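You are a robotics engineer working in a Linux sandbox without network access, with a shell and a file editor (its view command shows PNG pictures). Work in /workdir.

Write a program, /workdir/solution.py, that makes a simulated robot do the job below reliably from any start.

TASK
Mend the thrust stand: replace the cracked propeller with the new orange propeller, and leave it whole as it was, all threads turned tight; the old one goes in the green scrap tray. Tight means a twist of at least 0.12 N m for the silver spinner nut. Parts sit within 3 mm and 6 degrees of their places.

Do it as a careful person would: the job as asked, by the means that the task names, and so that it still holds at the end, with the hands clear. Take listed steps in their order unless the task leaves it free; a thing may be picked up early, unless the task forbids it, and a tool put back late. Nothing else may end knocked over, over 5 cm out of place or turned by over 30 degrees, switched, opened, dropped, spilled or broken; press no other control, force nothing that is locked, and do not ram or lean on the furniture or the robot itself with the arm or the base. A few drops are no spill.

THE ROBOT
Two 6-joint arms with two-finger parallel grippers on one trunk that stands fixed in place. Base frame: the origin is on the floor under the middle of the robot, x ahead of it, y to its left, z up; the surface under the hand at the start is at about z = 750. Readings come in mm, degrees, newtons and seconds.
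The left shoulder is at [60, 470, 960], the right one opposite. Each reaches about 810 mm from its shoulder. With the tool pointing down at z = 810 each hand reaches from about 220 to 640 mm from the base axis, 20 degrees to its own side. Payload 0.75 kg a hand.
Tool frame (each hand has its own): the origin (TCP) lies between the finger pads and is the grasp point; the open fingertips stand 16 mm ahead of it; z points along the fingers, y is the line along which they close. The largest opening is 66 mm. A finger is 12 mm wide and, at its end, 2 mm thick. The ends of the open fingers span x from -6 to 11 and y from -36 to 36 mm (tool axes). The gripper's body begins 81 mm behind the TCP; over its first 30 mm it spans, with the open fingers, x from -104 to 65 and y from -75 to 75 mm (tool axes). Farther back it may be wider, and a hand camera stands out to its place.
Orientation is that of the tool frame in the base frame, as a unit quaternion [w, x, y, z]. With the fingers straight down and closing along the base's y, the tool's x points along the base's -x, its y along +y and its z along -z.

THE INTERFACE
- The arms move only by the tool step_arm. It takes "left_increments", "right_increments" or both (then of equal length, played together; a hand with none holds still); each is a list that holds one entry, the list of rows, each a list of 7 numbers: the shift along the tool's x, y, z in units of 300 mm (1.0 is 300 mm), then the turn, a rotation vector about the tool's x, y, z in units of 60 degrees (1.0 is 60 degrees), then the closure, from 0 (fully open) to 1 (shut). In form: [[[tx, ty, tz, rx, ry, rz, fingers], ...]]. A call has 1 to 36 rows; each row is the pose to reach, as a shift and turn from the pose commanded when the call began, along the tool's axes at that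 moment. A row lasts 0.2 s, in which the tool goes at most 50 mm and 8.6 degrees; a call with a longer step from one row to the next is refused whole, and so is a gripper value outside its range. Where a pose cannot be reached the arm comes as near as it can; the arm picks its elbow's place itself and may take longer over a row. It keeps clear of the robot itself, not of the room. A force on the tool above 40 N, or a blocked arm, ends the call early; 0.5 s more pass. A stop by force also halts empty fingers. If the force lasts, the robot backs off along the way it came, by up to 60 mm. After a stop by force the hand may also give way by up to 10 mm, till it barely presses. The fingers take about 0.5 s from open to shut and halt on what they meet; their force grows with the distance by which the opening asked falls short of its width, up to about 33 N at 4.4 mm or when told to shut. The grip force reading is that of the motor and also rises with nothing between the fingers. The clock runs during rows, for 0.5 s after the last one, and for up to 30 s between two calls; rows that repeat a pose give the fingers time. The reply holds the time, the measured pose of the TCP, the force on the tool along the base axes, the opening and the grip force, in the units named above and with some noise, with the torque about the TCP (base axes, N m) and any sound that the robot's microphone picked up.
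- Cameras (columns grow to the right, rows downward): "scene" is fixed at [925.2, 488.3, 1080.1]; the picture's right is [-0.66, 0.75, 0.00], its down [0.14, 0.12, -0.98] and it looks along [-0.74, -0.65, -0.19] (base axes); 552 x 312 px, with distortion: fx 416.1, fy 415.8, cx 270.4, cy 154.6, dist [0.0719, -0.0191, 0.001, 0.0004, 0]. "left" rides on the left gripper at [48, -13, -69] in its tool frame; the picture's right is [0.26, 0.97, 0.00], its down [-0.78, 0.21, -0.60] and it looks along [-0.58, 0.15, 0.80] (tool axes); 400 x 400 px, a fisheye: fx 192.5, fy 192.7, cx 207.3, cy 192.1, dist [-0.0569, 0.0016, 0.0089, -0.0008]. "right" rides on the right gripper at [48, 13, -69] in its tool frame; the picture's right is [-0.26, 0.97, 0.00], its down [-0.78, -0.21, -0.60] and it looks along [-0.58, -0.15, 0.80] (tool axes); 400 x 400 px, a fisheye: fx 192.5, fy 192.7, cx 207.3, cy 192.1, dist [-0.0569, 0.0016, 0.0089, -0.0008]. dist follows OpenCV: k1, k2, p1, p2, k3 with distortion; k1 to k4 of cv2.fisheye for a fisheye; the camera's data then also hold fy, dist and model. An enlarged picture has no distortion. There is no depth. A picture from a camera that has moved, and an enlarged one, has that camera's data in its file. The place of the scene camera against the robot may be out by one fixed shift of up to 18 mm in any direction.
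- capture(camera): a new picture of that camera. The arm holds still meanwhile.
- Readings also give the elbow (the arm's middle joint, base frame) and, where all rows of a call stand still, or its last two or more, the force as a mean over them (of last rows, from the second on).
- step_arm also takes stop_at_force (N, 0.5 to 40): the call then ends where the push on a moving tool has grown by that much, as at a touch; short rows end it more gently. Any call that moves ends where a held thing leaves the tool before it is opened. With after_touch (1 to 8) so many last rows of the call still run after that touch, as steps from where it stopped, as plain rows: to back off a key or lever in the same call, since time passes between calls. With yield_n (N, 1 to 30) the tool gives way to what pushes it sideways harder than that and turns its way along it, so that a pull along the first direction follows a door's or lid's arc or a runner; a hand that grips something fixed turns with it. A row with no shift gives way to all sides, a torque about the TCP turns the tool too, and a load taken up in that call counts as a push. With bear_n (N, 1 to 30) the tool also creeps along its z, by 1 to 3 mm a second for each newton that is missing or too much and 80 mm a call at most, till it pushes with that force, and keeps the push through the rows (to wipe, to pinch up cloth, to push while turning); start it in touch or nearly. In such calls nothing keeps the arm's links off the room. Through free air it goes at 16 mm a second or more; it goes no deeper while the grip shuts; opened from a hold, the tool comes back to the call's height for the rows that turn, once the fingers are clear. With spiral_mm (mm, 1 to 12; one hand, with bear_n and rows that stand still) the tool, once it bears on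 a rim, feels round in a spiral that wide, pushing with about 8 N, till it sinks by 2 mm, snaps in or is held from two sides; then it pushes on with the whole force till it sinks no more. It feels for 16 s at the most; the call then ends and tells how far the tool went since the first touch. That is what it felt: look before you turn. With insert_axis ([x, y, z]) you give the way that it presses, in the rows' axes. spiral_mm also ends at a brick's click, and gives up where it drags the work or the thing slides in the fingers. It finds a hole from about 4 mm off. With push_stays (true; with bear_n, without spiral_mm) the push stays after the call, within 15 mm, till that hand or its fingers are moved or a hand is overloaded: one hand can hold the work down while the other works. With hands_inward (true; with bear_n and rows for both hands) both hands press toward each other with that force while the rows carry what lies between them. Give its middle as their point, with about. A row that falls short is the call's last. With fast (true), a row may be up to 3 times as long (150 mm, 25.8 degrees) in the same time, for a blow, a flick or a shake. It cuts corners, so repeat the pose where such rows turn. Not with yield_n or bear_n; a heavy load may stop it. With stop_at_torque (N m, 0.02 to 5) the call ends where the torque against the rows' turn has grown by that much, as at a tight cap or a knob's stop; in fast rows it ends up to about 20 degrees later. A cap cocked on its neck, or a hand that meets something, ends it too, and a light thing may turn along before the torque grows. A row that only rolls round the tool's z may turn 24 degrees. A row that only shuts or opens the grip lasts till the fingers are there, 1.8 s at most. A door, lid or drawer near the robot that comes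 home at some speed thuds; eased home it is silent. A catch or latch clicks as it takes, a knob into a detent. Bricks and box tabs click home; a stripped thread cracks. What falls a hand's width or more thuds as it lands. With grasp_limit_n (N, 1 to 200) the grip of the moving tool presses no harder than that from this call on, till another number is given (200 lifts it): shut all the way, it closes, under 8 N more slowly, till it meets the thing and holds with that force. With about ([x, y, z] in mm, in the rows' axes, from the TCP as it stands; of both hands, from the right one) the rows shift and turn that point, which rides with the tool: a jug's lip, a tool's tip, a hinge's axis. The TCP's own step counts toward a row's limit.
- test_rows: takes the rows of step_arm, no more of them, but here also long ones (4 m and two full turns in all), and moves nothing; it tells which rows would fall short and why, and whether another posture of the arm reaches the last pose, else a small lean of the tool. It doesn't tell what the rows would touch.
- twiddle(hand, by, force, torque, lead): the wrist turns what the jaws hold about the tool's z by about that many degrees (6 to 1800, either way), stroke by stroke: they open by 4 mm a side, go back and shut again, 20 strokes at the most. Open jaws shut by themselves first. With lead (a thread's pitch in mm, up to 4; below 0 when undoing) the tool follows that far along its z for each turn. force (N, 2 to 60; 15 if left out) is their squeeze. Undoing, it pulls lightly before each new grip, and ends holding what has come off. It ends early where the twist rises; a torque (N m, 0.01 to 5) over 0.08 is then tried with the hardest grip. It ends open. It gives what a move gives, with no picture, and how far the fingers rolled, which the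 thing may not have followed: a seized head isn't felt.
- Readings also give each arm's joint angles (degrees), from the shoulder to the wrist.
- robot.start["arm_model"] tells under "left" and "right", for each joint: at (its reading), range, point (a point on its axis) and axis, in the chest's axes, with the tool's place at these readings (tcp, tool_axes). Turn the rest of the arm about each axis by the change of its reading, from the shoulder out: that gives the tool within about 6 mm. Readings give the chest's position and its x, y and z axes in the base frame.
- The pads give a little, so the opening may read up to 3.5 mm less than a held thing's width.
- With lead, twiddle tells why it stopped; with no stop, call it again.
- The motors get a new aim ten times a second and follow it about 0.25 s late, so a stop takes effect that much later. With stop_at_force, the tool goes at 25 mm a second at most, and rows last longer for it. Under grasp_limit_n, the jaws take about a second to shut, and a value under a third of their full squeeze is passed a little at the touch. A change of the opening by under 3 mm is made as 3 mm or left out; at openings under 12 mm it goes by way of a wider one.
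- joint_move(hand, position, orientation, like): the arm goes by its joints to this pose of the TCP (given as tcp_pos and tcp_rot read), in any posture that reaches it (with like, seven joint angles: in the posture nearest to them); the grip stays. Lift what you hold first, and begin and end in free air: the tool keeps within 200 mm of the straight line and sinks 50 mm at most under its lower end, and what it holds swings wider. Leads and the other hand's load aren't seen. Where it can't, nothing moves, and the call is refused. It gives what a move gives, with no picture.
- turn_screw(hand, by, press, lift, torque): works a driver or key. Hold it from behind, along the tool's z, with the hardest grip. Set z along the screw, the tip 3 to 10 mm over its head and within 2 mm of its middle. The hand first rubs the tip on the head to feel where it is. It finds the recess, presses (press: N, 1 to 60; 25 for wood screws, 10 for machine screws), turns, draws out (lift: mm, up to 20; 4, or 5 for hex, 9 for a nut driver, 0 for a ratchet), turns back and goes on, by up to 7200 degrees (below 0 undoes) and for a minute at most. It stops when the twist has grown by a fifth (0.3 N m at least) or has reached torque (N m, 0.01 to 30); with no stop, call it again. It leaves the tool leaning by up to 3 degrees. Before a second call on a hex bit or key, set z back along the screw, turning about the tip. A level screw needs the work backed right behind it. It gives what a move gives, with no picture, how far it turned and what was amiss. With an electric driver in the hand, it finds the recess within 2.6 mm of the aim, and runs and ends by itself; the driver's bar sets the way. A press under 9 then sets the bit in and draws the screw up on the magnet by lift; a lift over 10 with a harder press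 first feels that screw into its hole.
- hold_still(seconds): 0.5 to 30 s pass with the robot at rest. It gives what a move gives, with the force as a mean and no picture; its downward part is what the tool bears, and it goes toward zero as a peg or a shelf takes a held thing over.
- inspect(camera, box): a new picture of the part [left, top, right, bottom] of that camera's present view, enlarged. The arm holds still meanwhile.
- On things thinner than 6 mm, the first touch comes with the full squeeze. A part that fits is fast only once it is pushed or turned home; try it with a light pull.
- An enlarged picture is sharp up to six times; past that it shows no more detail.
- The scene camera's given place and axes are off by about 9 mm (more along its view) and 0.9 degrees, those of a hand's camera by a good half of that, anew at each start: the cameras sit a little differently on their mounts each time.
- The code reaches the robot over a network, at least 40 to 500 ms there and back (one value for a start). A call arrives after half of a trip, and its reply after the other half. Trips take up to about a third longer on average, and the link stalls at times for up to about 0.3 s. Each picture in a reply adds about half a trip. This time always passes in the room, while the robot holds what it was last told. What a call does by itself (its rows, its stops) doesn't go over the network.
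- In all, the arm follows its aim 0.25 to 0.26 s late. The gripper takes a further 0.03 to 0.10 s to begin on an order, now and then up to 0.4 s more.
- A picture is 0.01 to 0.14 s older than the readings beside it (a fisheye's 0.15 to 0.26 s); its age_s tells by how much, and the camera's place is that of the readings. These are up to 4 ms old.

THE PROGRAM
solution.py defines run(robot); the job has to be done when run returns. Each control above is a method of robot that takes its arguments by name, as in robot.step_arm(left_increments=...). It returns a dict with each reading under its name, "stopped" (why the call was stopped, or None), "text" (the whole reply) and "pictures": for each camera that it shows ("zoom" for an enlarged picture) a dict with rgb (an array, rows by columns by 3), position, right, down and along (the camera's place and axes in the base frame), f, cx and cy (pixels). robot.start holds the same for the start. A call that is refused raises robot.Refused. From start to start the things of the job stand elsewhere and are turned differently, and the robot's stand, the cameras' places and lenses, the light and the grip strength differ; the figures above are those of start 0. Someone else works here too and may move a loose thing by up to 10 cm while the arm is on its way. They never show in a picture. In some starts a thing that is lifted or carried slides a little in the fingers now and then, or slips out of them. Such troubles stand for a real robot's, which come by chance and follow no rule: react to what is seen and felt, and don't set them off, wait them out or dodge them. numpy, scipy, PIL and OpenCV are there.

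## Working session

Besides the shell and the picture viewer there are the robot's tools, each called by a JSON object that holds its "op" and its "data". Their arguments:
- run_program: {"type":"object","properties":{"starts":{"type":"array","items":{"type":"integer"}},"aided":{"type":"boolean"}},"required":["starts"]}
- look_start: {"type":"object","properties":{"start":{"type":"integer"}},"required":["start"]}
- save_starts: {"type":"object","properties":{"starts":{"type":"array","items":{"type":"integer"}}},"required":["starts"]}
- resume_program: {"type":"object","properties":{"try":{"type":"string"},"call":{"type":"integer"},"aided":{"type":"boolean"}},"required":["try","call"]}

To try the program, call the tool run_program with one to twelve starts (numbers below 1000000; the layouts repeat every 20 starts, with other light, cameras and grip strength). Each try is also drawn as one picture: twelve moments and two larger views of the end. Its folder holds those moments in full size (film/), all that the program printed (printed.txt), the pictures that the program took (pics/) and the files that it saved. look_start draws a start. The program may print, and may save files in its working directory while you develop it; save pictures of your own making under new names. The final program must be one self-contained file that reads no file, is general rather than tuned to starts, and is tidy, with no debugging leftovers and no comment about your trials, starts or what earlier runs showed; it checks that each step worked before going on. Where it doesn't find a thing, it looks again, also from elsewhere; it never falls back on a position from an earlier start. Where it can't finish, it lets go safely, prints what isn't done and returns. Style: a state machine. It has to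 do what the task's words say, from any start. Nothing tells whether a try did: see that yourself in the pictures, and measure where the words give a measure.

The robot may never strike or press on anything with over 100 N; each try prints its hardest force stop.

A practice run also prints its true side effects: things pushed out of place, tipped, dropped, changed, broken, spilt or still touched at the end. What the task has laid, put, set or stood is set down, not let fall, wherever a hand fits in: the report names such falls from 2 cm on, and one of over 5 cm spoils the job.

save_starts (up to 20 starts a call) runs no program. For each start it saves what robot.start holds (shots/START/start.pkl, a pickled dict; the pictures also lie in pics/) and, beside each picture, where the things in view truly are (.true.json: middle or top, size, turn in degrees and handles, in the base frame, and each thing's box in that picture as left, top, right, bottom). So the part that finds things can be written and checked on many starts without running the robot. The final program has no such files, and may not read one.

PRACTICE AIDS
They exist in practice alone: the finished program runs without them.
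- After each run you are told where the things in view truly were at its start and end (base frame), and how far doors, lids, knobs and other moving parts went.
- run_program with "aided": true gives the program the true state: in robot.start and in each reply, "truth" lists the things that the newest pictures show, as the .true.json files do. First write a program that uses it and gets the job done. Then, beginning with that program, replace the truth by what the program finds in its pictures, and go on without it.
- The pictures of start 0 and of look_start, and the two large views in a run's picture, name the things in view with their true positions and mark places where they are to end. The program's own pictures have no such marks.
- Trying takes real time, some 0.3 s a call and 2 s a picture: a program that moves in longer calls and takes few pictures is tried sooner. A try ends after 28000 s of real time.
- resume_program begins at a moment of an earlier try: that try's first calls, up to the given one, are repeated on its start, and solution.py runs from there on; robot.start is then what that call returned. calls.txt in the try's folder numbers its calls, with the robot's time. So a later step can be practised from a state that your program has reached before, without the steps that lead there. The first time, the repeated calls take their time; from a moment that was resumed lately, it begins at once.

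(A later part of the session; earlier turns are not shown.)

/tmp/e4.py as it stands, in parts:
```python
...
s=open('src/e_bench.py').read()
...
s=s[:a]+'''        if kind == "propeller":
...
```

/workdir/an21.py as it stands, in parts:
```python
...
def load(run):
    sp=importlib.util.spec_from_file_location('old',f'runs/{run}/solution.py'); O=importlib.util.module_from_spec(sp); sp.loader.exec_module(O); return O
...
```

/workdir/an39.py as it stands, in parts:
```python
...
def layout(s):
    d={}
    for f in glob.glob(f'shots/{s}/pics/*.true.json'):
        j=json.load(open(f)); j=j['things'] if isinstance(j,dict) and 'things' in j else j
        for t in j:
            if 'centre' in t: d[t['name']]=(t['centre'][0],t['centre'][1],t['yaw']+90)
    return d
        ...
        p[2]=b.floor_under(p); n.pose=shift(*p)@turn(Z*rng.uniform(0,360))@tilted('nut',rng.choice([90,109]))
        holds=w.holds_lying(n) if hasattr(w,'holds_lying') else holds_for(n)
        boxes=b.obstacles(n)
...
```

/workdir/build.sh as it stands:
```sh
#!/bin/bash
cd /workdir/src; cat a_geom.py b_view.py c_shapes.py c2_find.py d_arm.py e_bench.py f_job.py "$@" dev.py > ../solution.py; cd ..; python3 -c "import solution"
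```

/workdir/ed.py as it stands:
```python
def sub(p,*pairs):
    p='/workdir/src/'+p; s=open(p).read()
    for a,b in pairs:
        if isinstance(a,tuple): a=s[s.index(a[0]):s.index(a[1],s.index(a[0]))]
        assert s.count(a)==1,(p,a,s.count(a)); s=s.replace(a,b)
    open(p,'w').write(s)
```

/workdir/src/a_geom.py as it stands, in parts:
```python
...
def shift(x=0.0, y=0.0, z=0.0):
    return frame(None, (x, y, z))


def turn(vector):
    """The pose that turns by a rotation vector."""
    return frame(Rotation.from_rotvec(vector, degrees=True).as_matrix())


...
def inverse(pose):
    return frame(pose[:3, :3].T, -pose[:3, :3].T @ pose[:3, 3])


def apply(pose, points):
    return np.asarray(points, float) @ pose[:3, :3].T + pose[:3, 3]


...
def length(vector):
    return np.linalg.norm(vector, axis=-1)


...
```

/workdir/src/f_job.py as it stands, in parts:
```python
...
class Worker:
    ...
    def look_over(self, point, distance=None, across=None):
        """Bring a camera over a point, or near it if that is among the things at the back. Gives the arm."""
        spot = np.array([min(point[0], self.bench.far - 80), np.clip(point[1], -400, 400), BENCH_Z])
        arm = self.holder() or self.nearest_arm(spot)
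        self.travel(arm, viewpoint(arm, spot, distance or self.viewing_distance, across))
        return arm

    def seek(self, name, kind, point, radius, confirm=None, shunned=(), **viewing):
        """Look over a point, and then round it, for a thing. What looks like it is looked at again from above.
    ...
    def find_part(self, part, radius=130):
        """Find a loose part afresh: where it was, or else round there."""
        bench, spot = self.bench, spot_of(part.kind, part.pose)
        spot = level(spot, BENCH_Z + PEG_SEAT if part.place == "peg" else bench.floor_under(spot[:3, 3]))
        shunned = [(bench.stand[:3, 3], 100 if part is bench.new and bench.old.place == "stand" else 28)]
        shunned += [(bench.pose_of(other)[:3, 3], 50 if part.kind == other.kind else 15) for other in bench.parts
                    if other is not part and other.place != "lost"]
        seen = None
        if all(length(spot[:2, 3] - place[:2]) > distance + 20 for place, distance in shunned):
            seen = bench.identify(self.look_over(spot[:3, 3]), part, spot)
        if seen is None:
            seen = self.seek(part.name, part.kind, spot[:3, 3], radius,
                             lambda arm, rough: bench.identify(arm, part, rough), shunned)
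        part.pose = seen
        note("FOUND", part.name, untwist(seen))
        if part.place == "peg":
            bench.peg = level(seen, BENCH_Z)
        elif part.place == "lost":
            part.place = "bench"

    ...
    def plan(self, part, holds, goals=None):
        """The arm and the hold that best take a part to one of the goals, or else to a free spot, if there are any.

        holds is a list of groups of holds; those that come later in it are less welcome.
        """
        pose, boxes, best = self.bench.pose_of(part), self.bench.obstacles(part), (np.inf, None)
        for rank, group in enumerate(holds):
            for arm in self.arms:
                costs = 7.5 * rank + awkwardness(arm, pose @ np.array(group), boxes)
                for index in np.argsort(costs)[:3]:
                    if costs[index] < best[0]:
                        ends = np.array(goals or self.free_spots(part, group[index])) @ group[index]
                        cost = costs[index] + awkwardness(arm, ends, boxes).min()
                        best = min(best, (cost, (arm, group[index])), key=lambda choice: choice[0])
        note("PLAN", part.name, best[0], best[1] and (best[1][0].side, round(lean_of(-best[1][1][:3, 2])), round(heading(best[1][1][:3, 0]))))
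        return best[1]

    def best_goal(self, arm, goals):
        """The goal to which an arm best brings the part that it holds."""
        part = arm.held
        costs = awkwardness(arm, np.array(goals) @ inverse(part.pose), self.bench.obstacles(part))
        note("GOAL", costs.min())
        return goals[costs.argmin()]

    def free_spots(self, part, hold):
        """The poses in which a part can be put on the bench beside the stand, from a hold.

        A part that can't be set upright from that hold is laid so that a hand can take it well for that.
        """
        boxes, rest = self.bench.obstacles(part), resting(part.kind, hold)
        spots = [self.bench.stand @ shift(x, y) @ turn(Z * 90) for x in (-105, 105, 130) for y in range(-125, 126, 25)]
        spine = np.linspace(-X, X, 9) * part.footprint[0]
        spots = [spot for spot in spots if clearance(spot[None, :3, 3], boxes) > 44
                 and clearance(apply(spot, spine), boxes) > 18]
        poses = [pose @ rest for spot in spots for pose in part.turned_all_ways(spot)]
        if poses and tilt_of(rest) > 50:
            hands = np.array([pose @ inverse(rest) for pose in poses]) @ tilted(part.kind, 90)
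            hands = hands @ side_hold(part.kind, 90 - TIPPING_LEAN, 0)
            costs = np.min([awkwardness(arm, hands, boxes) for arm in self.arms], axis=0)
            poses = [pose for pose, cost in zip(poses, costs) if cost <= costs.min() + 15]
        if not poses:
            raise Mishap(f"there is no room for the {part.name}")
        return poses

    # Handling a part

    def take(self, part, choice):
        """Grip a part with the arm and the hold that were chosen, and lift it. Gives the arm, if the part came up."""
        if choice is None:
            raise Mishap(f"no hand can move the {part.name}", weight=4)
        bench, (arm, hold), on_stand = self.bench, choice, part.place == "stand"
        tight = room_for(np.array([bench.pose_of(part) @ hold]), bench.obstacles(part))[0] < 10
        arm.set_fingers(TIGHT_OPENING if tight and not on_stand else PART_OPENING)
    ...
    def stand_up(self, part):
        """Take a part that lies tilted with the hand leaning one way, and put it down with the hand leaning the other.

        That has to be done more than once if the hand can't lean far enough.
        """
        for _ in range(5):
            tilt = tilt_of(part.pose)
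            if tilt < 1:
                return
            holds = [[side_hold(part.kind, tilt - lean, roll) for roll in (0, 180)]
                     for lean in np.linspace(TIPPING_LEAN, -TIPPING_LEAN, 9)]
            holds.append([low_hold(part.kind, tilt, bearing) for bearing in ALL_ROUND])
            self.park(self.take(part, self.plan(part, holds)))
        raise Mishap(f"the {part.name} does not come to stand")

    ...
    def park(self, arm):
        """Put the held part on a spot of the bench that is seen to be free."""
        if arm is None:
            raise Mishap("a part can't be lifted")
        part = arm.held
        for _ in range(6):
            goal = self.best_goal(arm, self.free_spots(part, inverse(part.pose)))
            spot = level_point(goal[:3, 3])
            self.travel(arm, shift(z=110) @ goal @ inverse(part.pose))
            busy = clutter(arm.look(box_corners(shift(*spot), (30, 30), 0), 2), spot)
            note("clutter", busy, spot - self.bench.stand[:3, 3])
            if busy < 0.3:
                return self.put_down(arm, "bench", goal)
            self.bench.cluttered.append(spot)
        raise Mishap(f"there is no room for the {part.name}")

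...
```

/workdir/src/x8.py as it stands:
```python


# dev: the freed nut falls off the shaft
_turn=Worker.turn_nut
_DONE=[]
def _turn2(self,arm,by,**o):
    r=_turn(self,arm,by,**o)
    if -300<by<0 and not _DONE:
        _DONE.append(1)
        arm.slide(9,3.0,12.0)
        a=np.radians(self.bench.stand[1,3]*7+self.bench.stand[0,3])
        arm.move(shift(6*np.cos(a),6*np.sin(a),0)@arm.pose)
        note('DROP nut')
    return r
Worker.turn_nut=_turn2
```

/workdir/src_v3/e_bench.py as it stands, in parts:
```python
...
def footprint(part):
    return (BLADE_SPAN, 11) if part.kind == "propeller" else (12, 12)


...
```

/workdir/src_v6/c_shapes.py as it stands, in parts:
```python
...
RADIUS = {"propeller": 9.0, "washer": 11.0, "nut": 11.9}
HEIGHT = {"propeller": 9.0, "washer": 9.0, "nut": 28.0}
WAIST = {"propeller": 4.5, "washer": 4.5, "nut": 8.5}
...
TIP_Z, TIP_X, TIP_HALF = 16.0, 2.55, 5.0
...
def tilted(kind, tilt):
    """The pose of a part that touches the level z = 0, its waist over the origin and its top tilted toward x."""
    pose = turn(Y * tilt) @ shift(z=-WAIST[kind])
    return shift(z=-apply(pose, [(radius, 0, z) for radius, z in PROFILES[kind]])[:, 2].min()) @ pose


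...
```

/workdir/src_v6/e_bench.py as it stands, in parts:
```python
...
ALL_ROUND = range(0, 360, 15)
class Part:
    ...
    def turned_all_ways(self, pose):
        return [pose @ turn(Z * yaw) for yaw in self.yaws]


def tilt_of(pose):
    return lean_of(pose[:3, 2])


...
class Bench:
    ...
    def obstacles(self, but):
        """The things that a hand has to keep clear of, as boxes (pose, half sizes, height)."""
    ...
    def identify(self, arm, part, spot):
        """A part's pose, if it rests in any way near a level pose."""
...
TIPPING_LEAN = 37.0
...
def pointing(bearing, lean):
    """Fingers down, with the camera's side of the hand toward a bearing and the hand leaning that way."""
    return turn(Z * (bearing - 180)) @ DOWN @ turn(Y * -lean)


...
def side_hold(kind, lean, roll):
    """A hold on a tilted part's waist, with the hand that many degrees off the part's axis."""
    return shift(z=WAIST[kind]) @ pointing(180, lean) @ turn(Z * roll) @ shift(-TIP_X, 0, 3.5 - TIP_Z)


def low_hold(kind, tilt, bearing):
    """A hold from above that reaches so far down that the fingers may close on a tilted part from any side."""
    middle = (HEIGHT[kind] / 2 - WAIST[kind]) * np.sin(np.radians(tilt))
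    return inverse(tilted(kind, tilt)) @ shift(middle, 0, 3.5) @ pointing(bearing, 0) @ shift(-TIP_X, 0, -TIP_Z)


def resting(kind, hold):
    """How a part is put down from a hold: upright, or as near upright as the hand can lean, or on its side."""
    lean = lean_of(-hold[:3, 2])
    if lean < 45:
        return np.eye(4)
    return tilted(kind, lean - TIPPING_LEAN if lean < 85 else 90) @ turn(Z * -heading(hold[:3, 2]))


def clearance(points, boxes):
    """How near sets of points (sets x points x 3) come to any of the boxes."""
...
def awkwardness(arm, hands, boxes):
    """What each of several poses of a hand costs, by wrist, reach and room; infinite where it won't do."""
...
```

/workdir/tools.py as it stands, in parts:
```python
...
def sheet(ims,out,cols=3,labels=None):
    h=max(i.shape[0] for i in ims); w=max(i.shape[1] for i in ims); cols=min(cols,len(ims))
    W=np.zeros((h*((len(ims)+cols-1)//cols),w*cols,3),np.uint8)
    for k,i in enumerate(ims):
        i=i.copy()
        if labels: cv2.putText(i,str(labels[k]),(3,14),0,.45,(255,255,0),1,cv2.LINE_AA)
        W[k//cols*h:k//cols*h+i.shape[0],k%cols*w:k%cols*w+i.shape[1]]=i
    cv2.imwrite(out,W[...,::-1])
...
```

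```bash
cd /workdir; head -c 700 shots/3/pics/*scene*.true.json; sed -i "s/if 'centre' in t: d/if 'centre' in t and 'yaw' in t: d/" an39.py; time python3 an39.py
```

```text
{"time_s": 0.0, "things": [{"name": "new orange propeller", "centre": [422.0, 169.0, 772.0], "size": [178.0, 19.0, 9.0], "yaw": 10.0, "tilt": 0, "foot_top_z": [768.0, 777.0], "box": [308, 171, 366, 181]}, {"name": "blue thrust washer", "centre": [325.0, 30.0, 848.0], "size": [22.0, 22.0, 9.0], "yaw": -90.0, "tilt": 0, "foot_top_z": [844.0, 853.0], "box": [285, 164, 293, 169]}, {"name": "silver spinner nut", "centre": [325.0, 30.0, 867.0], "size": [24.0, 24.0, 28.0], "yaw": -90.0, "tilt": 0, "foot_top_z": [853.0, 881.0], "box": [284, 155, 293, 165]}, {"name": "cracked propeller", "centre": [325.0, 30.0, 839.0], "size": [178.0, 19.0, 9.0], "yaw": -90.0, "tilt": 0, "foot_top_z": [835.0, 844.0],Counter({('bench', True, True): 85, ('bench', True, False): 40, ('bench', False, False): 38, ('plate', True, True): 18, ('plate', False, False): 14, ('plate', True, False): 5})
[(0, [45, 7, 20], 469, False), (0, [-15, -87, 0], 409, False), (0, [-38, -22, 20], 386, False), (0, [-9, 96, 0], 416, False), (0, [38, 15, 20], 462, False), (0, [105, -88, 0], 529, False), (1, [-83, -46, 0], 242, True), (1, [-89, 44, 0], 235, True), (1, [91, -53, 0], 415, True), (1, [110, -30, 0], 435, True), (2, [-94, -98, 0], 231, True), (2, [82, 55, 0], 406, True), (2, [-100, 18, 0], 225, False), (2, [-73, 19, 0], 251, True), (2, [93, -1, 0], 417, True), (2, [86, 24, 0], 411, True), (2, [36, -21, 20], 360, False), (3, [-104, 115, 0], 220, False), (3, [-11, -103, 0], 314, False), (3, [-92, 76, 0], 233, True), (3, [115, -90, 0], 440, True), (3, [-46, -43, 20], 278, True), (3, [11, -90, 0], 336, False), (3, [96, 10, 0], 421, True), (5, [-13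, -99, 0], 361, False), (5, [193, 73, 0], 567, False), (5, [-67, 39, 0], 307, False), (5, [21, -88, 0], 396, False), (6, [-77, 21, 0], 247, True), (6, [-106, 45, 0], 219, False), (6, [-96, 140, 0], 228, True), (7, [-68, 9, 0], 257, False), (7, [16, 81, 0], 340, False), (7, [-68, -43, 0], 256, False), (7, [-41, 37, 20], 284, True), (7, [-77, 25, 0], 248, True), (7, [-101, 148, 0], 224, True), (7, [-78, 81, 0], 246, True), (7, [77, -23, 0], 402, False), (7, [-10, -104, 0], 314, True)]
real	0m38.872s
user	0m38.466s
sys	0m0.584s
```

```bash
cd /workdir; python3 - <<'E'
from ed import sub
sub('e_bench.py',
('''def low_hold(kind, tilt, bearing):''','''def low_hold(kind, tilt, bearing, lean):'''),
('''    middle = (HEIGHT[kind] / 2 - WAIST[kind]) * np.sin(np.radians(tilt))
    return inverse(tilted(kind, tilt)) @ shift(middle, 0, 3.5) @ pointing(bearing, 0) @ shift(-TIP_X, 0, -TIP_Z)
''','''    middle = shift((HEIGHT[kind] / 2 - WAIST[kind]) * np.sin(np.radians(tilt)), 0, RADIUS[kind])
    hand = pointing(bearing, lean) @ shift(-TIP_X, 0, RADIUS[kind] - 3.5 - TIP_Z)
    return inverse(tilted(kind, tilt)) @ middle @ hand


def tilted_holds(kind, tilt):
    """The groups of holds on a tilted part. Those come first from which it can be set more nearly upright."""
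    return ([[side_hold(kind, tilt - lean, roll) for roll in (0, 180)]
             for lean in np.linspace(TIPPING_LEAN, -TIPPING_LEAN, 9)]
            + [[low_hold(kind, tilt, bearing, lean) for bearing in ALL_ROUND] for lean in (0, 18, -18, 34, -34)])
'''))
sub('f_job.py',
('''                        ends = np.array(goals or self.free_spots(part, group[index])) @ group[index]
                        cost = costs[index] + awkwardness(arm, ends, boxes).min()
''','''                        cost = costs[index] + (awkwardness(arm, np.array(goals) @ group[index], boxes).min() if goals
                                               else self.parking(arm, part, group[index])[0])
'''),
(('    def free_spots(self, part, hold):','    # Handling a part'),'''    def parking(self, arm, part, hold):
        """The cost and the pose of the best way to put a part on the bench beside the stand, from a hold.

        A part that can't be set upright from that hold is laid so that a hand can take it well for that.
        """
        boxes, rest = self.bench.obstacles(part), resting(part.kind, hold)
        spots = [self.bench.stand @ shift(x, y) @ turn(Z * 90) for x in (-105, 105, 130) for y in range(-125, 126, 25)]
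        spine = np.linspace(-X, X, 9) * part.footprint[0]
        spots = np.array([pose for spot in spots if clearance(spot[None, :3, 3], boxes) > 44
                          and clearance(apply(spot, spine), boxes) > 18 for pose in part.turned_all_ways(spot)])
        if not len(spots):
            return np.inf, None
        costs = awkwardness(arm, spots @ rest @ hold, boxes)
        if tilt_of(rest) > 50:
            hands = spots @ tilted(part.kind, 90) @ side_hold(part.kind, 90 - TIPPING_LEAN, 0)
            costs += np.min([awkwardness(taker, hands, boxes) for taker in self.arms], axis=0, initial=300)
        return costs.min(), spots[costs.argmin()] @ rest

'''),
('''            holds = [[side_hold(part.kind, tilt - lean, roll) for roll in (0, 180)]
                     for lean in np.linspace(TIPPING_LEAN, -TIPPING_LEAN, 9)]
            holds.append([low_hold(part.kind, tilt, bearing) for bearing in ALL_ROUND])
            self.park(self.take(part, self.plan(part, holds)))
''','''            self.park(self.take(part, self.plan(part, tilted_holds(part.kind, tilt))))
'''),
('''            goal = self.best_goal(arm, self.free_spots(part, inverse(part.pose)))
            spot''','''            cost, goal = self.parking(arm, part, inverse(part.pose))
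            if cost == np.inf:
                break
            spot'''),
)
E
./build.sh; sed -i "s/holds=w.holds_lying(n) if hasattr(w,'holds_lying') else holds_for(n)/holds=tilted_holds('nut',tilt_of(n.pose))/" an39.py; time python3 an39.py
```

```text
Counter({('bench', True, True): 149, ('plate', True, True): 35, ('bench', False, False): 13, ('plate', False, False): 2, ('bench', True, False): 1})
[(0, [-15, -87, 0], 409, False), (0, [38, 15, 20], 462, False), (2, [-100, 18, 0], 225, False), (2, [36, -21, 20], 360, False), (3, [-104, 115, 0], 220, False), (3, [-11, -103, 0], 314, True), (6, [-106, 45, 0], 219, False), (7, [-68, 9, 0], 257, False), (7, [16, 81, 0], 340, False), (8, [-105, 95, 0], 220, False), (10, [-110, 26, 0], 214, False), (10, [-86, -2, 0], 239, False), (13, [25, -81, 0], 449, False), (13, [-12, -91, 0], 413, False), (18, [21, 81, 0], 395, False), (19, [-96, -27, 0], 229, False)]
real	2m6.018s
user	2m4.880s
sys	0m1.292s
```

```bash
cd /workdir; python3 - <<'E'
from ed import sub
sub('f_job.py',
('''        seen = None
        if all(length(spot[:2, 3] - place[:2]) > distance + 20 for place, distance in shunned):
            seen = bench.identify(self.look_over(spot[:3, 3]), part, spot)
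        if seen is None:
            seen = self.seek(part.name, part.kind, spot[:3, 3], radius,
                             lambda arm, rough: bench.identify(arm, part, rough), shunned)
''','''
        def apart(pose, margin):
            return all(length(pose[:2, 3] - place[:2]) > distance + margin for place, distance in shunned)

        def confirm(arm, rough):
            pose = bench.identify(arm, part, rough)
            return pose if pose is not None and apart(pose, 0) else None

        seen = confirm(self.look_over(spot[:3, 3]), spot) if apart(spot, 20) else None
        if seen is None:
            seen = self.seek(part.name, part.kind, spot[:3, 3], radius, confirm, shunned)
'''))
E
./build.sh; grep -n "fit_resting nut 0\.[0-9]* [0-9]* \[ *2[67][0-9]" -B1 runs/034_start105/notes.txt | cut -c1-140 | head -30; cat keep.py; ls runs/034_start105/pics | wc -l;  ls runs/034_start105/pics | sed -n 60,64p
```

```text
237-    #250 inspect right
238:fit_resting nut 0.57 109 [ 265.7  -106.84  744.54    0.01    0.02  -39.77]
--
286-    #313 inspect right
287:fit_resting nut 0.59 109 [ 265.06 -107.82  742.08    0.      0.01  -47.99]
--
363-    #412 inspect left
364:fit_resting nut 0.26 109 [276.9  323.89 749.7    0.01  -0.01  89.94]
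--
402-    #456 inspect right
403:fit_resting nut 0.61 90 [ 266.62 -107.1   742.95   -0.     -0.01  -45.49]
--
843-    #792 inspect right
844:fit_resting nut 0.56 90 [ 266.26 -108.66  750.51   -0.01   -0.02  -40.95]
--
884-    #846 inspect right
885:fit_resting nut 0.60 0 [ 268.74 -110.96  757.84   -0.      0.    -90.  ]
--
974-    #954 inspect left
975:fit_resting nut 0.32 90 [262.31 336.99 749.93   0.    -0.05   1.77]
--
992-    #973 inspect left
993:fit_resting nut 0.28 109 [278.21 321.21 743.42  -0.01   0.01  86.46]
--
1008-    #991 inspect right
1009:fit_resting nut 0.63 90 [ 265.69 -107.88  750.47    0.01    0.03  -40.45]
--
1023-    #1006 inspect right
1024:fit_resting nut 0.42 90 [ 279.56 -169.56  753.7     0.     -0.01    2.71]
--
# collect the inputs of fit_part from replays
from tools import *
import sys
for run in sys.argv[1:]:
    S._KEPT.clear(); r=replay(run); out=[]
    for at,(view,kind,poses,radius,tilt),scr in S._KEPT:
        call=[l for l in S._OUT[:at] if l.startswith('    #')][-1].split()[0][1:]
        out.append(dict(run=run,call=int(call),view=view,kind=kind,poses=poses,radius=radius,tilt=tilt,screens=scr,line=S._OUT[at]))
    for o in out:
        sc=[]
        for f in o['screens']:
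            c=dict(zip(f.__code__.co_freevars,[x.cell_contents for x in f.__closure__])); sc.append(c)
        o['screens']=sc
    for o in out: o['view'].screens=[]
    pickle.dump(out,open(f'tmp/keep_{run}.pkl','wb')); print(run,len(out),S._OUT[-1][:60])
1144
1000_right.png
1001_zoom.json
1001_zoom.png
1003_right.json
1003_right.png
```

```bash
cd /workdir; python3 - <<'E'
from tools import *
st,calls=pickle.load(open('runs/034_start105/log.pkl','rb'))
ims=[];lab=[]
for n in (250,313,456,792,846,991):
    ims.append(cv2.resize(np.array(calls[n-1][2]['pictures']['zoom']['rgb']).astype(np.uint8),(420,420))); lab.append(n)
sheet(ims,'tmp/s.png',3,lab)
E
sed -n 1,264p src/b_view.py
```

```text
# ---------------------------------------------------------------- pictures

class View:
    """A picture, its lens and the camera's pose."""

    def __init__(self, picture):
        self.rgb = np.asarray(picture["rgb"], np.float32)
        self.size = np.array(self.rgb.shape[1::-1])
        self.focal = np.array([picture["f"], picture.get("fy", picture["f"])])
        self.centre = np.array([picture["cx"], picture["cy"]])
        self.lens = picture.get("model")
        self.dist = np.array(picture.get("dist", np.zeros(5)), float)
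        self.pose = from_axes([picture[k] for k in ("right", "down", "along")], picture["position"])
        self.screens = []
        self.blurred = {}

    def project(self, points):
        """The pixels of points that are given in the camera's frame."""
        points = np.asarray(points, float)
        flat, depth, k = points[..., :2], points[..., 2], self.dist
        if self.lens == "fisheye":
            angle = np.arctan2(length(flat), depth)
            flat = unit(flat) * (angle * np.polyval([*k[::-1], 1], angle ** 2))[..., None]
        else:
            flat = flat / np.maximum(depth, 1e-3)[..., None]
            r2 = np.minimum(length(flat) ** 2, 2)
            flat = flat * np.polyval([k[4], k[1], k[0], 1], r2)[..., None]
        return self.centre + self.focal * flat

    def pixels(self, points):
        return self.project(apply(inverse(self.pose), points))

    def rays(self, pixels):
        """The directions in which these pixels look, in the camera's frame."""
        pixels = np.asarray(pixels, float).reshape(-1, 1, 2)
        flat = (pixels - self.centre) / self.focal
        if self.lens == "fisheye":
            angles = np.linspace(0, 1.5, 200)
            angle = np.interp(length(flat), angles * np.polyval([*self.dist[::-1], 1], angles ** 2), angles)
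            return np.c_[unit(flat[:, 0]) * np.sin(angle), np.cos(angle)]
        flat = cv2.undistortPoints(flat, np.eye(3), self.dist)
        return unit(np.c_[flat[:, 0], np.ones(len(flat))])

    def on_level(self, pixels, z):
        """Where the pixels' rays meet the level z."""
        rays = self.rays(pixels) @ self.pose[:3, :3].T
        return self.pose[:3, 3] + rays * ((z - self.pose[2, 3]) / np.minimum(rays[:, 2:], -1e-3))

    def shows(self, points):
        """Which points (camera's frame) lie in the picture and behind no screen."""
        pixels = self.project(points)
        seen = (pixels > 2).all(-1) & (pixels < self.size - 3).all(-1) & (points[..., 2] > 0.25 * length(points))
        for screen in self.screens:
            seen &= ~screen(points)
        return seen

    def slopes(self, blur):
        """How the colours' logarithms change over blur pixels, to the right and downward."""
        if blur not in self.blurred:
            smooth = cv2.GaussianBlur(np.log(self.rgb + 25), (0, 0), 0.8 * blur)
            self.blurred[blur] = [cv2.Sobel(smooth, -1, *order) * blur / 8 for order in ((1, 0), (0, 1))]
        return self.blurred[blur]

    def sample(self, image, pixels):
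        maps = np.moveaxis(np.clip(pixels, -1e4, 1e4), -1, 0).astype(np.float32, order="C")
        return cv2.remap(image, maps[0], maps[1], cv2.INTER_LINEAR, borderMode=cv2.BORDER_REPLICATE)


# ---------------------------------------------------------------- fitting shapes to edges
# An outline is an array with a row for each point on a shape's edges: the point,
# the edge's direction, the outward direction, and a tint: the mix of red, green
# and blue that rises outward across the edge (all zero if it may go either way).

ANY = (0, 0, 0)
DARK = (0.58, 0.58, 0.58)
BLUISH = (0.95, 0.2, -0.25)
BLUE = (0.8, 0, -0.6)


def edge(points, along, outward, tint=ANY):
    return np.hstack(np.broadcast_arrays(points, unit(along), unit(outward), np.array(tint, float)))


def line(start, end, outward, tint, count):
    start, end = np.array(start, float), np.array(end, float)
    return edge(np.linspace(start, end, count + 2)[1:-1], end - start, outward, tint)


def circle(radius, z, tint=ANY, count=48):
    angles = np.linspace(0, 2 * np.pi, count, endpoint=False)
    outward = np.c_[np.cos(angles), np.sin(angles), 0 * angles]
    return edge(radius * outward + z * Z, np.cross(Z, outward), outward, tint)


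def arc(eye, radius, z, near, tint=ANY, count=48):
    """The part of an upright cylinder's rim that faces the eye, or the rest of it."""
    rim = circle(radius, z, tint, count)
    return rim[(rim[:, 6:9] @ eye > radius) == near]


def flanks(eye, radius, foot, top, tint=ANY):
    """The two straight sides of an upright cylinder's silhouette."""
    away = length(eye[:2])
    if away <= radius * 1.05:
        return np.zeros((0, 12))
    sides = [turn(Z * (heading(eye) + sign * np.degrees(np.arccos(radius / away))))[:3, 0] for sign in (-1, 1)]
    return np.vstack([line(radius * s + foot * Z, radius * s + top * Z, s, tint, int(top - foot) // 3 + 1)
                      for s in sides])


def drum(eye, radius, foot, top, tint=ANY, count=48):
    """The silhouette of an upright cylinder."""
    return np.vstack([arc(eye, radius, top, eye[2] < top, tint, count), flanks(eye, radius, foot, top, tint),
                      arc(eye, radius, foot, eye[2] > foot, tint, count)])


def slab(eye, half, foot, top, rounding, tint, mirrors):
    """The level edges in the silhouette of a box with rounded edges, seen from above.

    A side face that is seen at a grazing angle mirrors the bench, so its edge is left out.
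    """
    edges = []
    for out, along, reach, span in ((X, Y, half[0], half[1]), (Y, X, half[1], half[0])):
        for sign in (-1, 1):
            grazing = (sign * out @ eye - reach) / (eye[2] - top)
            below = grazing > 0.015
            if below and grazing < mirrors:
                continue
            middle = sign * out * (reach - rounding) + Z * (foot + rounding if below else top - rounding)
            normal = unit(np.cross(along, middle - eye))
            normal *= np.sign(sign * normal @ out)
            ends = [middle + rounding * normal + end * (span - rounding) * along for end in (-1, 1)]
            edges.append(line(*ends, normal, tint, 24))
    return np.vstack(edges)


def behind_drums(eye, points, drums):
    """Which points are hidden by upright cylinders (radius, foot, top) on the z axis."""
    sight = eye - points
    closest = -(points[:, :2] * sight[:, :2]).sum(1) / np.maximum(length(sight[:, :2]) ** 2, 1e-9)
    hidden = np.zeros(len(points), bool)
    for radius, foot, top in drums:
        low, high = np.sort([np.clip((z - points[:, 2]) / sight[:, 2], 0, 1) for z in (foot, top)], axis=0)
        nearest = points[:, :2] + np.clip(closest, low, high)[:, None] * sight[:, :2]
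        hidden |= (high > low + 1e-6) & (length(nearest) < radius - 0.15)
    return hidden


def edge_pixels(view, pose, outline):
    """The pixels of an outline, and its tangents and outward normals in the picture."""
    pixels, ahead, outside = (view.project(apply(pose, outline[:, :3] + step))
                              for step in (0, 0.2 * outline[:, 3:6], 0.2 * outline[:, 6:9]))
    tangents = unit(ahead - pixels)
    normals = tangents[:, ::-1] * (1, -1)
    return pixels, tangents, normals * np.sign(((outside - pixels) * normals).sum(1))[:, None]


def contrast(slopes, tints):
    """How strongly colour slopes (points x samples x 3) look like the expected edges."""
    signed = np.einsum("psc,pc->ps", slopes, tints)
    return np.where(tints.any(1)[:, None], signed, length(slopes))


def find_edges(view, pose, outline, reach):
    """The picture's edges within reach pixels of an outline: places, normals and weights."""
    pixels, tangents, normals = edge_pixels(view, pose, outline)
    offsets = np.arange(-reach - 2.5, reach + 2.6, 0.5)
    across = pixels[:, None] + offsets[:, None] * normals[:, None]
    colours = sum(view.sample(view.rgb, across + k * tangents[:, None]) for k in (-1, 0, 1)) / 3
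    strength = contrast(colours[:, 4:] - colours[:, :-4] + colours[:, 3:-1] - colours[:, 1:-3], outline[:, 9:])
    before, middle, after, offsets = strength[:, :-2], strength[:, 1:-1], strength[:, 2:], offsets[3:-3]
    peaks = np.where((middle >= before) & (middle > after) & (middle > 8), middle, 0)
    best = np.arange(len(pixels)), np.argmax(peaks * np.exp(-(offsets / reach) ** 2), axis=1)
    bend = np.minimum(before[best] - 2 * middle[best] + after[best], -1e-6)
    offset = offsets[best[1]] + np.clip(0.25 * (before[best] - after[best]) / bend, -0.5, 0.5)
    return pixels + offset[:, None] * normals, normals, np.minimum(peaks[best] / 35, 1)


def visible_outline(view, pose, shape):
    outline = shape(inverse(pose)[:3, 3])
    return outline[view.shows(apply(pose, outline[:, :3]))] if len(outline) else outline


def fit(view, pose, shape, leeway, reaches=(6, 4, 3, 2, 2), expected=None):
    """Refine a shape's pose in the camera's frame.

    shape(eye) gives the outline as seen from a place in the shape's frame. leeway is
    how far the pose may well lie from the expected one, along and about its own axes.
    Gives the pose, and the share and the number of the outline's points that lie on an edge.
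    """
    expected = pose if expected is None else expected
    state = untwist(inverse(expected) @ pose)
    on_edge = np.zeros(1, bool)
    for reach in reaches:
        outline = visible_outline(view, expected @ twist(state), shape)
        if len(outline) < 8:
            return pose, 0.0, 0
        found, normals, weights = find_edges(view, expected @ twist(state), outline, reach)
        stiffness = (0.25 * reach / np.asarray(leeway, float)) ** 2

        def misses(six):
            return ((view.project(apply(expected @ twist(six), outline[:, :3])) - found) * normals).sum(1)

        miss, slope = jacobian(misses, state)
        for _ in range(5):
            trust = weights / (1 + (miss / (0.3 * reach)) ** 2) ** 2
            step = -np.linalg.solve(slope.T @ (slope * trust[:, None]) + np.diag(stiffness),
                                    slope.T @ (trust * miss) + stiffness * state)
            state, miss = state + step, miss + slope @ step
        on_edge = (np.abs(miss) < 1) & (weights > 0)
    return expected @ twist(state), on_edge.mean(), int(on_edge.sum())


def edge_scores(view, outline, pixels, normals, blur):
    """How well an outline lies on edges at each of several placings (points x placings x 2)."""
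    across = sum(view.sample(slope, pixels) * normals[:, k, None, None] for k, slope in enumerate(view.slopes(blur)))
    return np.clip(contrast(across, outline[:, 9:]), -0.03, 0.12).mean(0)


def search(view, poses, shape, radius, step, count=1):
    """The best few of several poses (camera's frame), each slid over the picture by up to radius pixels."""
    slides, placings = grid(radius, step), []
    for pose in poses:
        outline = visible_outline(view, pose, shape)
        if len(outline) >= 8:
            pixels, _, normals = edge_pixels(view, pose, outline)
            scores = edge_scores(view, outline, pixels[:, None] + slides, normals, step)
            placings.append((scores.max(), pose, apply(pose, outline[:, :3]), pixels + slides[scores.argmax()]))
    best = sorted(placings, key=lambda placing: -placing[0])[:count]
    return [shift(*least_squares(lambda s: (view.project(points + s) - pixels).ravel(), np.zeros(3)).x) @ pose
            for _, pose, points, pixels in best] or poses[:count]


def scanner(view, radius):
    """Gives scan(pose, shape), which slides a shape over the picture by up to radius pixels.

    It tells how well the shape lies at best along edges that run its own way, however faint, and that slide.
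    """
    right, down = view.slopes(2)
    across = [length(right * np.cos(angle) + down * np.sin(angle)) for angle in np.radians(range(0, 180, 15))]
    clear = [np.maximum(across[k] - 1.5 * across[k - 6], 0).astype(np.float32) for k in range(12)]
    maps = [np.pad(cv2.dilate(strength / (strength + 0.03), np.ones((3, 3))), radius) for strength in clear]

    def scan(pose, shape):
        outline = visible_outline(view, pose, shape)
        if len(outline) < 25:
            return 0.0, np.zeros(2)
        pixels, _, normals = edge_pixels(view, pose, outline)
        marks = np.round(np.c_[pixels, heading(normals.T) / 15]).astype(int)
        marks = marks[np.unique(pixels // 4, axis=0, return_index=True)[1]]
        scores = sum(maps[k % 12][y:y + 2 * radius + 1:2, x:x + 2 * radius + 1:2] for x, y, k in marks) / len(marks)
        return scores.max(), 2 * np.array(np.unravel_index(scores.argmax(), scores.shape)[::-1]) - radius
    return scan


def pick(view, pose, changes, shape, blur):
    """The best of several small changes to a pose, given in the shape's frame."""
    outline = visible_outline(view, pose, shape)
    if len(outline) < 8:
        return pose
    pixels = view.project(np.stack([apply(pose @ change, outline[:, :3]) for change in changes], 1))
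    return pose @ changes[edge_scores(view, outline, pixels, edge_pixels(view, pose, outline)[2], blur).argmax()]
```

View /workdir/tmp/s.png

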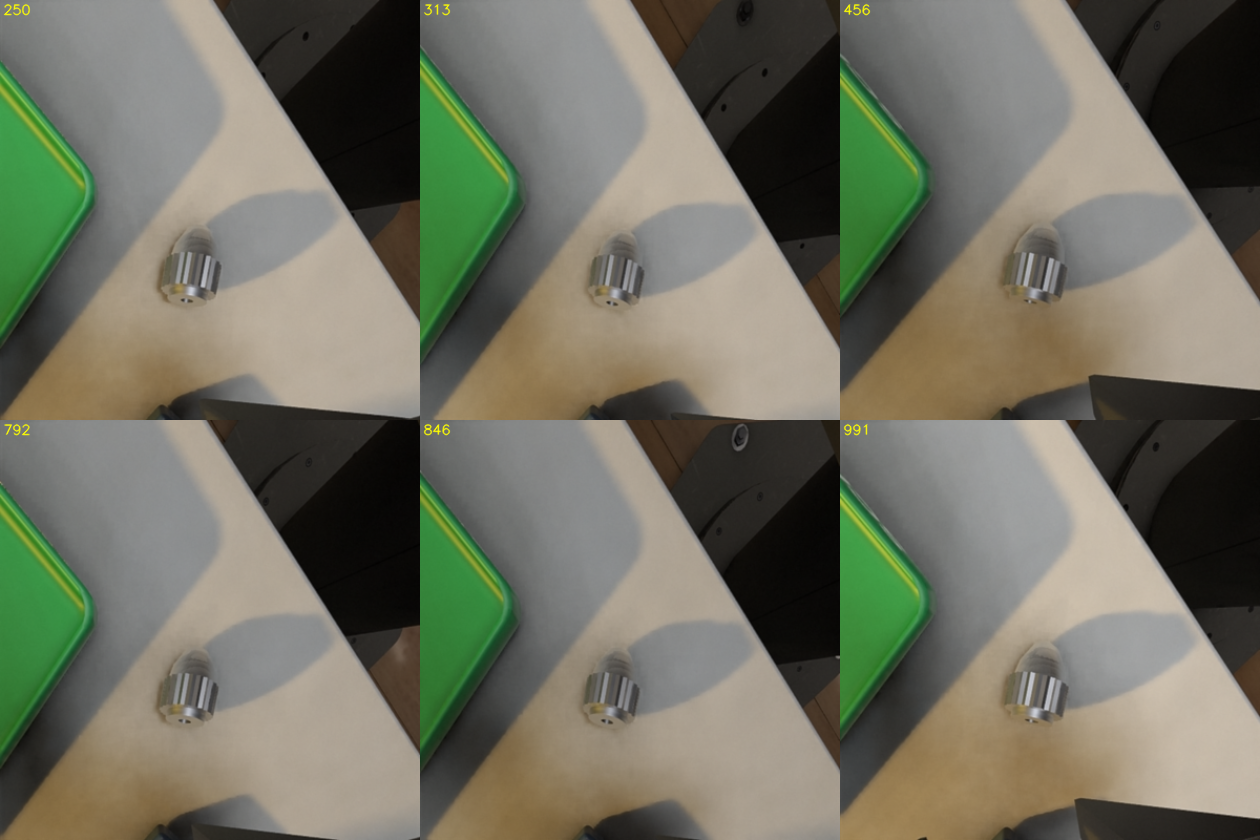

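```bash
cd /workdir; ./build.sh x8.py
```

```text
(no output)
```

{"op": "run_program", "data": {"starts": [101,110,109,112], "aided": true}}

```text
start 101: the program ran to its end; ended at 1203 s after 831 calls; force stops 0; side effects: none; picture: runs/035_start101/film.png
truly, at the start (base frame, mm): new orange propeller middle [290.0, 220.0, 772.0], turned -30.0 degrees; blue thrust washer middle [325.0, 30.0, 848.0], turned -90.0 degrees; silver spinner nut middle [325.0, 30.0, 867.0], turned -90.0 degrees; cracked propeller middle [325.0, 30.0, 839.0], turned -90.0 degrees; green scrap tray top [402.0, -195.0, 754.0], turned -103.0 degrees; red propeller nut middle [586.0, -179.0, 947.0], turned -90.0 degrees; green scrap tray middle [402.0, -195.0, 761.0], turned -103.0 degrees; motor bell middle [586.0, -179.0, 925.0], turned to 0.0 degrees (shut 0.0, open 360.0); thrust stand middle [325.0, 30.0, 806.0], turned -90.0 degrees; propeller peg middle [290.0, 220.0, 763.0], turned -120.0 degrees; roll stick middle [295.0, 402.0, 816.0], turned to -0.0 degrees (shut -25.0, open 25.0); long-nose pliers middle [595.0, -205.0, 759.0], turned -85.0 degrees; pliers handle middle [612.0, -189.0, 759.0], turned to -0.0 degrees (shut 0.0, open 35.0); transmitter power button middle [295.0, 450.0, 792.0], slid to -0.0 (shut 0.0, open 2.0); blue spudger middle [652.0, -143.0, 757.0], turned -106.0 degrees; radio transmitter middle [317.0, 450.0, 771.0], turned -90.0 degrees
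truly, at the end (base frame, mm): new orange propeller middle [325.0, 30.0, 839.0], turned -90.0 degrees; blue thrust washer middle [326.0, 30.0, 848.0], turned -90.0 degrees; silver spinner nut middle [325.0, 30.0, 867.0], turned 98.0 degrees; cracked propeller middle [401.0, -193.0, 758.0], turned 168.0 degrees; green scrap tray top [403.0, -195.0, 754.0], turned -103.0 degrees; roll stick middle [295.0, 402.0, 816.0], turned to -0.0 degrees (shut -25.0, open 25.0); transmitter power button middle [295.0, 450.0, 792.0], slid to -0.0 (shut 0.0, open 2.0); radio transmitter middle [317.0, 450.0, 771.0], turned -90.0 degrees; propeller peg middle [290.0, 221.0, 763.0], turned -121.0 degrees; green scrap tray middle [403.0, -195.0, 761.0], turned -103.0 degrees; red propeller nut middle [586.0, -520.0, 947.0], turned -90.0 degrees; motor bell middle [586.0, -520.0, 925.0], turned to 0.0 degrees (shut 0.0, open 360.0); red propeller nut middle [586.0, -179.0, 947.0], turned -90.0 degrees; spare radio receiver middle [570.0, -494.0, 763.0], turned -63.0 degrees; motor bell middle [586.0, -179.0, 925.0], turned to 0.0 degrees (shut 0.0, open 360.0); five-wire signal lead middle [557.0, -556.0, 757.0], turned -90.0 degrees
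truly, parts that move: motor bell turns from 0 (shut) to 360 (open) degrees: 0 at the start, 0 to 0 on the way, 0 at the end; roll stick turns from -25 (shut) to 25 (open) degrees: -0 at the start, -0 to -0 on the way, -0 at the end; pliers handle turns from 0 (shut) to 35 (open) degrees: -0 at the start, -0 to -0 on the way, -0 at the end; transmitter power button slides from 0 (shut) to 2 (open) mm: -0 at the start, -0 to -0 on the way, -0 at the end; motor bell turns from 0 (shut) to 360 (open) degrees: 0 at the start, 0 to 0 on the way, 0 at the end; motor bell turns from 0 (shut) to 360 (open) degrees: 0 at the start, 0 to 0 on the way, 0 at the end; scale pan slides from -1 (shut) to 4 (open) mm: 0.1 at the start, 0.1 to 0.1 on the way, 0.1 at the end; tare button slides from 0 (shut) to 2 (open) mm: -0 at the start, -0 to -0 on the way, -0 at the end
park_nut: the fingers missed the spinner nut

start 110: the program ran to its end; ended at 872 s after 668 calls; force stops 1, the hardest at 40 N; side effects: none; picture: runs/035_start110/film.png
truly, at the start (base frame, mm): new orange propeller middle [404.0, 230.0, 772.0], turned 19.0 degrees; blue thrust washer middle [325.0, 80.0, 848.0], turned -90.0 degrees; silver spinner nut middle [325.0, 80.0, 867.0], turned -90.0 degrees; cracked propeller middle [325.0, 80.0, 839.0], turned -90.0 degrees; green scrap tray top [323.0, -115.0, 754.0], turned -60.0 degrees; green scrap tray middle [323.0, -115.0, 761.0], turned -60.0 degrees; red propeller nut middle [586.0, -130.0, 947.0], turned -90.0 degrees; motor bell middle [586.0, -130.0, 925.0], turned to 0.0 degrees (shut 0.0, open 360.0); thrust stand middle [325.0, 80.0, 806.0], turned -90.0 degrees; roll stick middle [295.0, 452.0, 816.0], turned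 to -0.0 degrees (shut -25.0, open 25.0); propeller peg middle [404.0, 230.0, 763.0], turned -71.0 degrees; transmitter power button middle [295.0, 500.0, 792.0], slid to -0.0 (shut 0.0, open 2.0); long-nose pliers middle [595.0, -155.0, 759.0], turned -85.0 degrees; radio transmitter middle [318.0, 500.0, 771.0], turned -90.0 degrees; pliers handle middle [612.0, -139.0, 759.0], turned to -0.0 degrees (shut 0.0, open 35.0); throttle stick middle [283.0, 548.0, 813.0], turned to -25.0 degrees (shut -25.0, open 25.0)
truly, at the end (base frame, mm): new orange propeller middle [327.0, 79.0, 839.0], turned -91.0 degrees; blue thrust washer middle [327.0, 79.0, 848.0], turned -91.0 degrees; silver spinner nut middle [207.0, -32.0, 760.0], turned -127.0 degrees; cracked propeller middle [319.0, -111.0, 758.0], turned -150.0 degrees; green scrap tray top [323.0, -115.0, 754.0], turned -60.0 degrees; radio transmitter middle [318.0, 500.0, 771.0], turned -90.0 degrees; propeller peg middle [404.0, 229.0, 763.0], turned -71.0 degrees; red propeller nut middle [586.0, -470.0, 947.0], turned -90.0 degrees; motor bell middle [586.0, -470.0, 925.0], turned to 0.0 degrees (shut 0.0, open 360.0); green scrap tray middle [323.0, -115.0, 761.0], turned -60.0 degrees; spare radio receiver middle [570.0, -444.0, 763.0], turned -63.0 degrees; thrust stand middle [327.0, 79.0, 806.0], turned -91.0 degrees; five-wire signal lead middle [557.0, -506.0, 757.0], turned -90.0 degrees; bench scale middle [550.0, 570.0, 761.0], turned -90.0 degrees; red propeller nut middle [586.0, -130.0, 947.0], turned -90.0 degrees; motor bell middle [586.0, -130.0, 925.0], turned to 0.0 degrees (shut 0.0, open 360.0)
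truly, parts that move: motor bell turns from 0 (shut) to 360 (open) degrees: 0 at the start, 0 to 0 on the way, 0 at the end; roll stick turns from -25 (shut) to 25 (open) degrees: -0 at the start, -0 to -0 on the way, -0 at the end; transmitter power button slides from 0 (shut) to 2 (open) mm: -0 at the start, -0 to -0 on the way, -0 at the end; pliers handle turns from 0 (shut) to 35 (open) degrees: -0 at the start, -0 to -0 on the way, -0 at the end; throttle stick turns from -25 (shut) to 25 (open) degrees: -25 at the start, -25 to -25 on the way, -25 at the end; arming switch turns from -25 (shut) to 25 (open) degrees: -25 at the start, -25 to -25 on the way, -25 at the end; motor bell turns from 0 (shut) to 360 (open) degrees: 0 at the start, 0 to 0 on the way, 0 at the end; motor bell turns from 0 (shut) to 360 (open) degrees: 0 at the start, 0 to 0 on the way, 0 at the end
park_nut: the fingers missed the spinner nut
fit_nut: the left hand does not come to rest in its place
fit_nut: the left hand does not come to rest in its place
fit_nut: the left arm met something in its way
fit_nut: no hand can move the spinner nut
fit_nut: no hand can move the spinner nut
fit_nut: no hand can move the spinner nut
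Not done: fit the nut; turn the nut tight; check the finished work

start 109: the program ran to its end; ended at 722 s after 501 calls; force stops 0; side effects: none; picture: runs/035_start109/film.png
truly, at the start (base frame, mm): new orange propeller middle [389.0, 109.0, 772.0], turned 17.0 degrees; blue thrust washer middle [375.0, -20.0, 848.0], turned -90.0 degrees; silver spinner nut middle [375.0, -20.0, 867.0], turned -90.0 degrees; cracked propeller middle [375.0, -20.0, 839.0], turned -90.0 degrees; green scrap tray top [454.0, -200.0, 754.0], turned -114.0 degrees; propeller peg middle [389.0, 109.0, 763.0], turned -73.0 degrees; thrust stand middle [375.0, -20.0, 806.0], turned -90.0 degrees; roll stick middle [345.0, 352.0, 816.0], turned to -0.0 degrees (shut -25.0, open 25.0); green scrap tray middle [454.0, -200.0, 761.0], turned -114.0 degrees; red propeller nut middle [636.0, -229.0, 947.0], turned -90.0 degrees; motor bell middle [636.0, -229.0, 925.0], turned to 0.0 degrees (shut 0.0, open 360.0); transmitter power button middle [345.0, 400.0, 792.0], slid to -0.0 (shut 0.0, open 2.0); radio transmitter middle [367.0, 400.0, 771.0], turned -90.0 degrees; throttle stick middle [333.0, 448.0, 813.0], turned to -25.0 degrees (shut -25.0, open 25.0); arming switch middle [400.0, 469.0, 806.0], turned to -25.0 degrees (shut -25.0, open 25.0); long-nose pliers middle [645.0, -255.0, 759.0], turned -85.0 degrees
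truly, at the end (base frame, mm): new orange propeller middle [375.0, -20.0, 839.0], turned -90.0 degrees; blue thrust washer middle [375.0, -20.0, 848.0], turned -90.0 degrees; silver spinner nut middle [357.0, -63.0, 781.0], turned -16.0 degrees; cracked propeller middle [454.0, -199.0, 758.0], turned 157.0 degrees; green scrap tray top [454.0, -200.0, 754.0], turned -114.0 degrees; roll stick middle [345.0, 352.0, 816.0], turned to -0.0 degrees (shut -25.0, open 25.0); radio transmitter middle [367.0, 400.0, 771.0], turned -90.0 degrees; green scrap tray middle [454.0, -200.0, 761.0], turned -114.0 degrees; propeller peg middle [387.0, 111.0, 763.0], turned -74.0 degrees; red propeller nut middle [636.0, -229.0, 947.0], turned -90.0 degrees; motor bell middle [636.0, -229.0, 925.0], turned to 0.0 degrees (shut 0.0, open 360.0); red propeller nut middle [636.0, -570.0, 947.0], turned -90.0 degrees; motor bell middle [636.0, -570.0, 925.0], turned to 0.0 degrees (shut 0.0, open 360.0); spare radio receiver middle [620.0, -544.0, 763.0], turned -63.0 degrees; thrust stand middle [375.0, -20.0, 806.0], turned -90.0 degrees; long-nose pliers middle [645.0, -255.0, 759.0], turned -85.0 degrees
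truly, parts that move: roll stick turns from -25 (shut) to 25 (open) degrees: -0 at the start, -0 to -0 on the way, -0 at the end; motor bell turns from 0 (shut) to 360 (open) degrees: 0 at the start, 0 to 0 on the way, 0 at the end; transmitter power button slides from 0 (shut) to 2 (open) mm: -0 at the start, -0 to -0 on the way, -0 at the end; throttle stick turns from -25 (shut) to 25 (open) degrees: -25 at the start, -25 to -25 on the way, -25 at the end; arming switch turns from -25 (shut) to 25 (open) degrees: -25 at the start, -25 to -25 on the way, -25 at the end; motor bell turns from 0 (shut) to 360 (open) degrees: 0 at the start, 0 to 0 on the way, 0 at the end; motor bell turns from 0 (shut) to 360 (open) degrees: 0 at the start, 0 to 0 on the way, 0 at the end; tare button slides from 0 (shut) to 2 (open) mm: -0 at the start, -0 to -0 on the way, -0 at the end
park_nut: the fingers missed the spinner nut
scrap: the cracked propeller is not seen in the fingers
fit_nut: no hand can move the spinner nut
fit_nut: no hand can move the spinner nut
fit_nut: no hand can move the spinner nut
fit_nut: no hand can move the spinner nut
fit_nut: no hand can move the spinner nut
Not done: fit the nut; turn the nut tight; check the finished work

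start 112: the program ran to its end; ended at 900 s after 658 calls; force stops 0; side effects: none; picture: runs/035_start112/film.png
truly, at the start (base frame, mm): new orange propeller middle [379.0, 113.0, 772.0], turned -13.0 degrees; blue thrust washer middle [425.0, -70.0, 848.0], turned -90.0 degrees; silver spinner nut middle [425.0, -70.0, 867.0], turned -90.0 degrees; cracked propeller middle [425.0, -70.0, 839.0], turned -90.0 degrees; green scrap tray top [384.0, -209.0, 754.0], turned -90.0 degrees; propeller peg middle [379.0, 113.0, 763.0], turned -103.0 degrees; roll stick middle [395.0, 302.0, 816.0], turned to -0.0 degrees (shut -25.0, open 25.0); thrust stand middle [425.0, -70.0, 806.0], turned -90.0 degrees; transmitter power button middle [395.0, 350.0, 792.0], slid to -0.0 (shut 0.0, open 2.0); green scrap tray middle [384.0, -209.0, 761.0], turned -90.0 degrees; radio transmitter middle [418.0, 350.0, 771.0], turned -90.0 degrees; throttle stick middle [383.0, 398.0, 813.0], turned to -25.0 degrees (shut -25.0, open 25.0); motor bell middle [686.0, -280.0, 925.0], turned to 0.0 degrees (shut 0.0, open 360.0)
truly, at the end (base frame, mm): new orange propeller middle [425.0, -70.0, 839.0], turned -92.0 degrees; blue thrust washer middle [425.0, -70.0, 848.0], turned -90.0 degrees; silver spinner nut middle [425.0, -70.0, 867.0], turned 170.0 degrees; cracked propeller middle [384.0, -206.0, 758.0], turned 180.0 degrees; green scrap tray top [384.0, -209.0, 754.0], turned -90.0 degrees; roll stick middle [395.0, 302.0, 816.0], turned to -0.0 degrees (shut -25.0, open 25.0); radio transmitter middle [418.0, 350.0, 771.0], turned -90.0 degrees; green scrap tray middle [384.0, -209.0, 761.0], turned -90.0 degrees; propeller peg middle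 [380.0, 112.0, 763.0], turned -104.0 degrees; thrust stand middle [425.0, -70.0, 806.0], turned -90.0 degrees; red propeller nut middle [686.0, -280.0, 947.0], turned -90.0 degrees; motor bell middle [686.0, -280.0, 925.0], turned to 0.0 degrees (shut 0.0, open 360.0); bench scale middle [650.0, 420.0, 761.0], turned -90.0 degrees
truly, parts that move: roll stick turns from -25 (shut) to 25 (open) degrees: -0 at the start, -0 to -0 on the way, -0 at the end; transmitter power button slides from 0 (shut) to 2 (open) mm: -0 at the start, -0 to -0 on the way, -0 at the end; throttle stick turns from -25 (shut) to 25 (open) degrees: -25 at the start, -25 to -25 on the way, -25 at the end; motor bell turns from 0 (shut) to 360 (open) degrees: 0 at the start, 0 to 0 on the way, 0 at the end; arming switch turns from -25 (shut) to 25 (open) degrees: -25 at the start, -25 to -25 on the way, -25 at the end; tare button slides from 0 (shut) to 2 (open) mm: -0 at the start, -0 to -0 on the way, -0 at the end; scale power button slides from 0 (shut) to 2 (open) mm: -0 at the start, -0 to -0 on the way, -0 at the end; pliers handle turns from 0 (shut) to 35 (open) degrees: -0 at the start, -0 to -0 on the way, -0 at the end
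park_nut: the fingers missed the spinner nut
```

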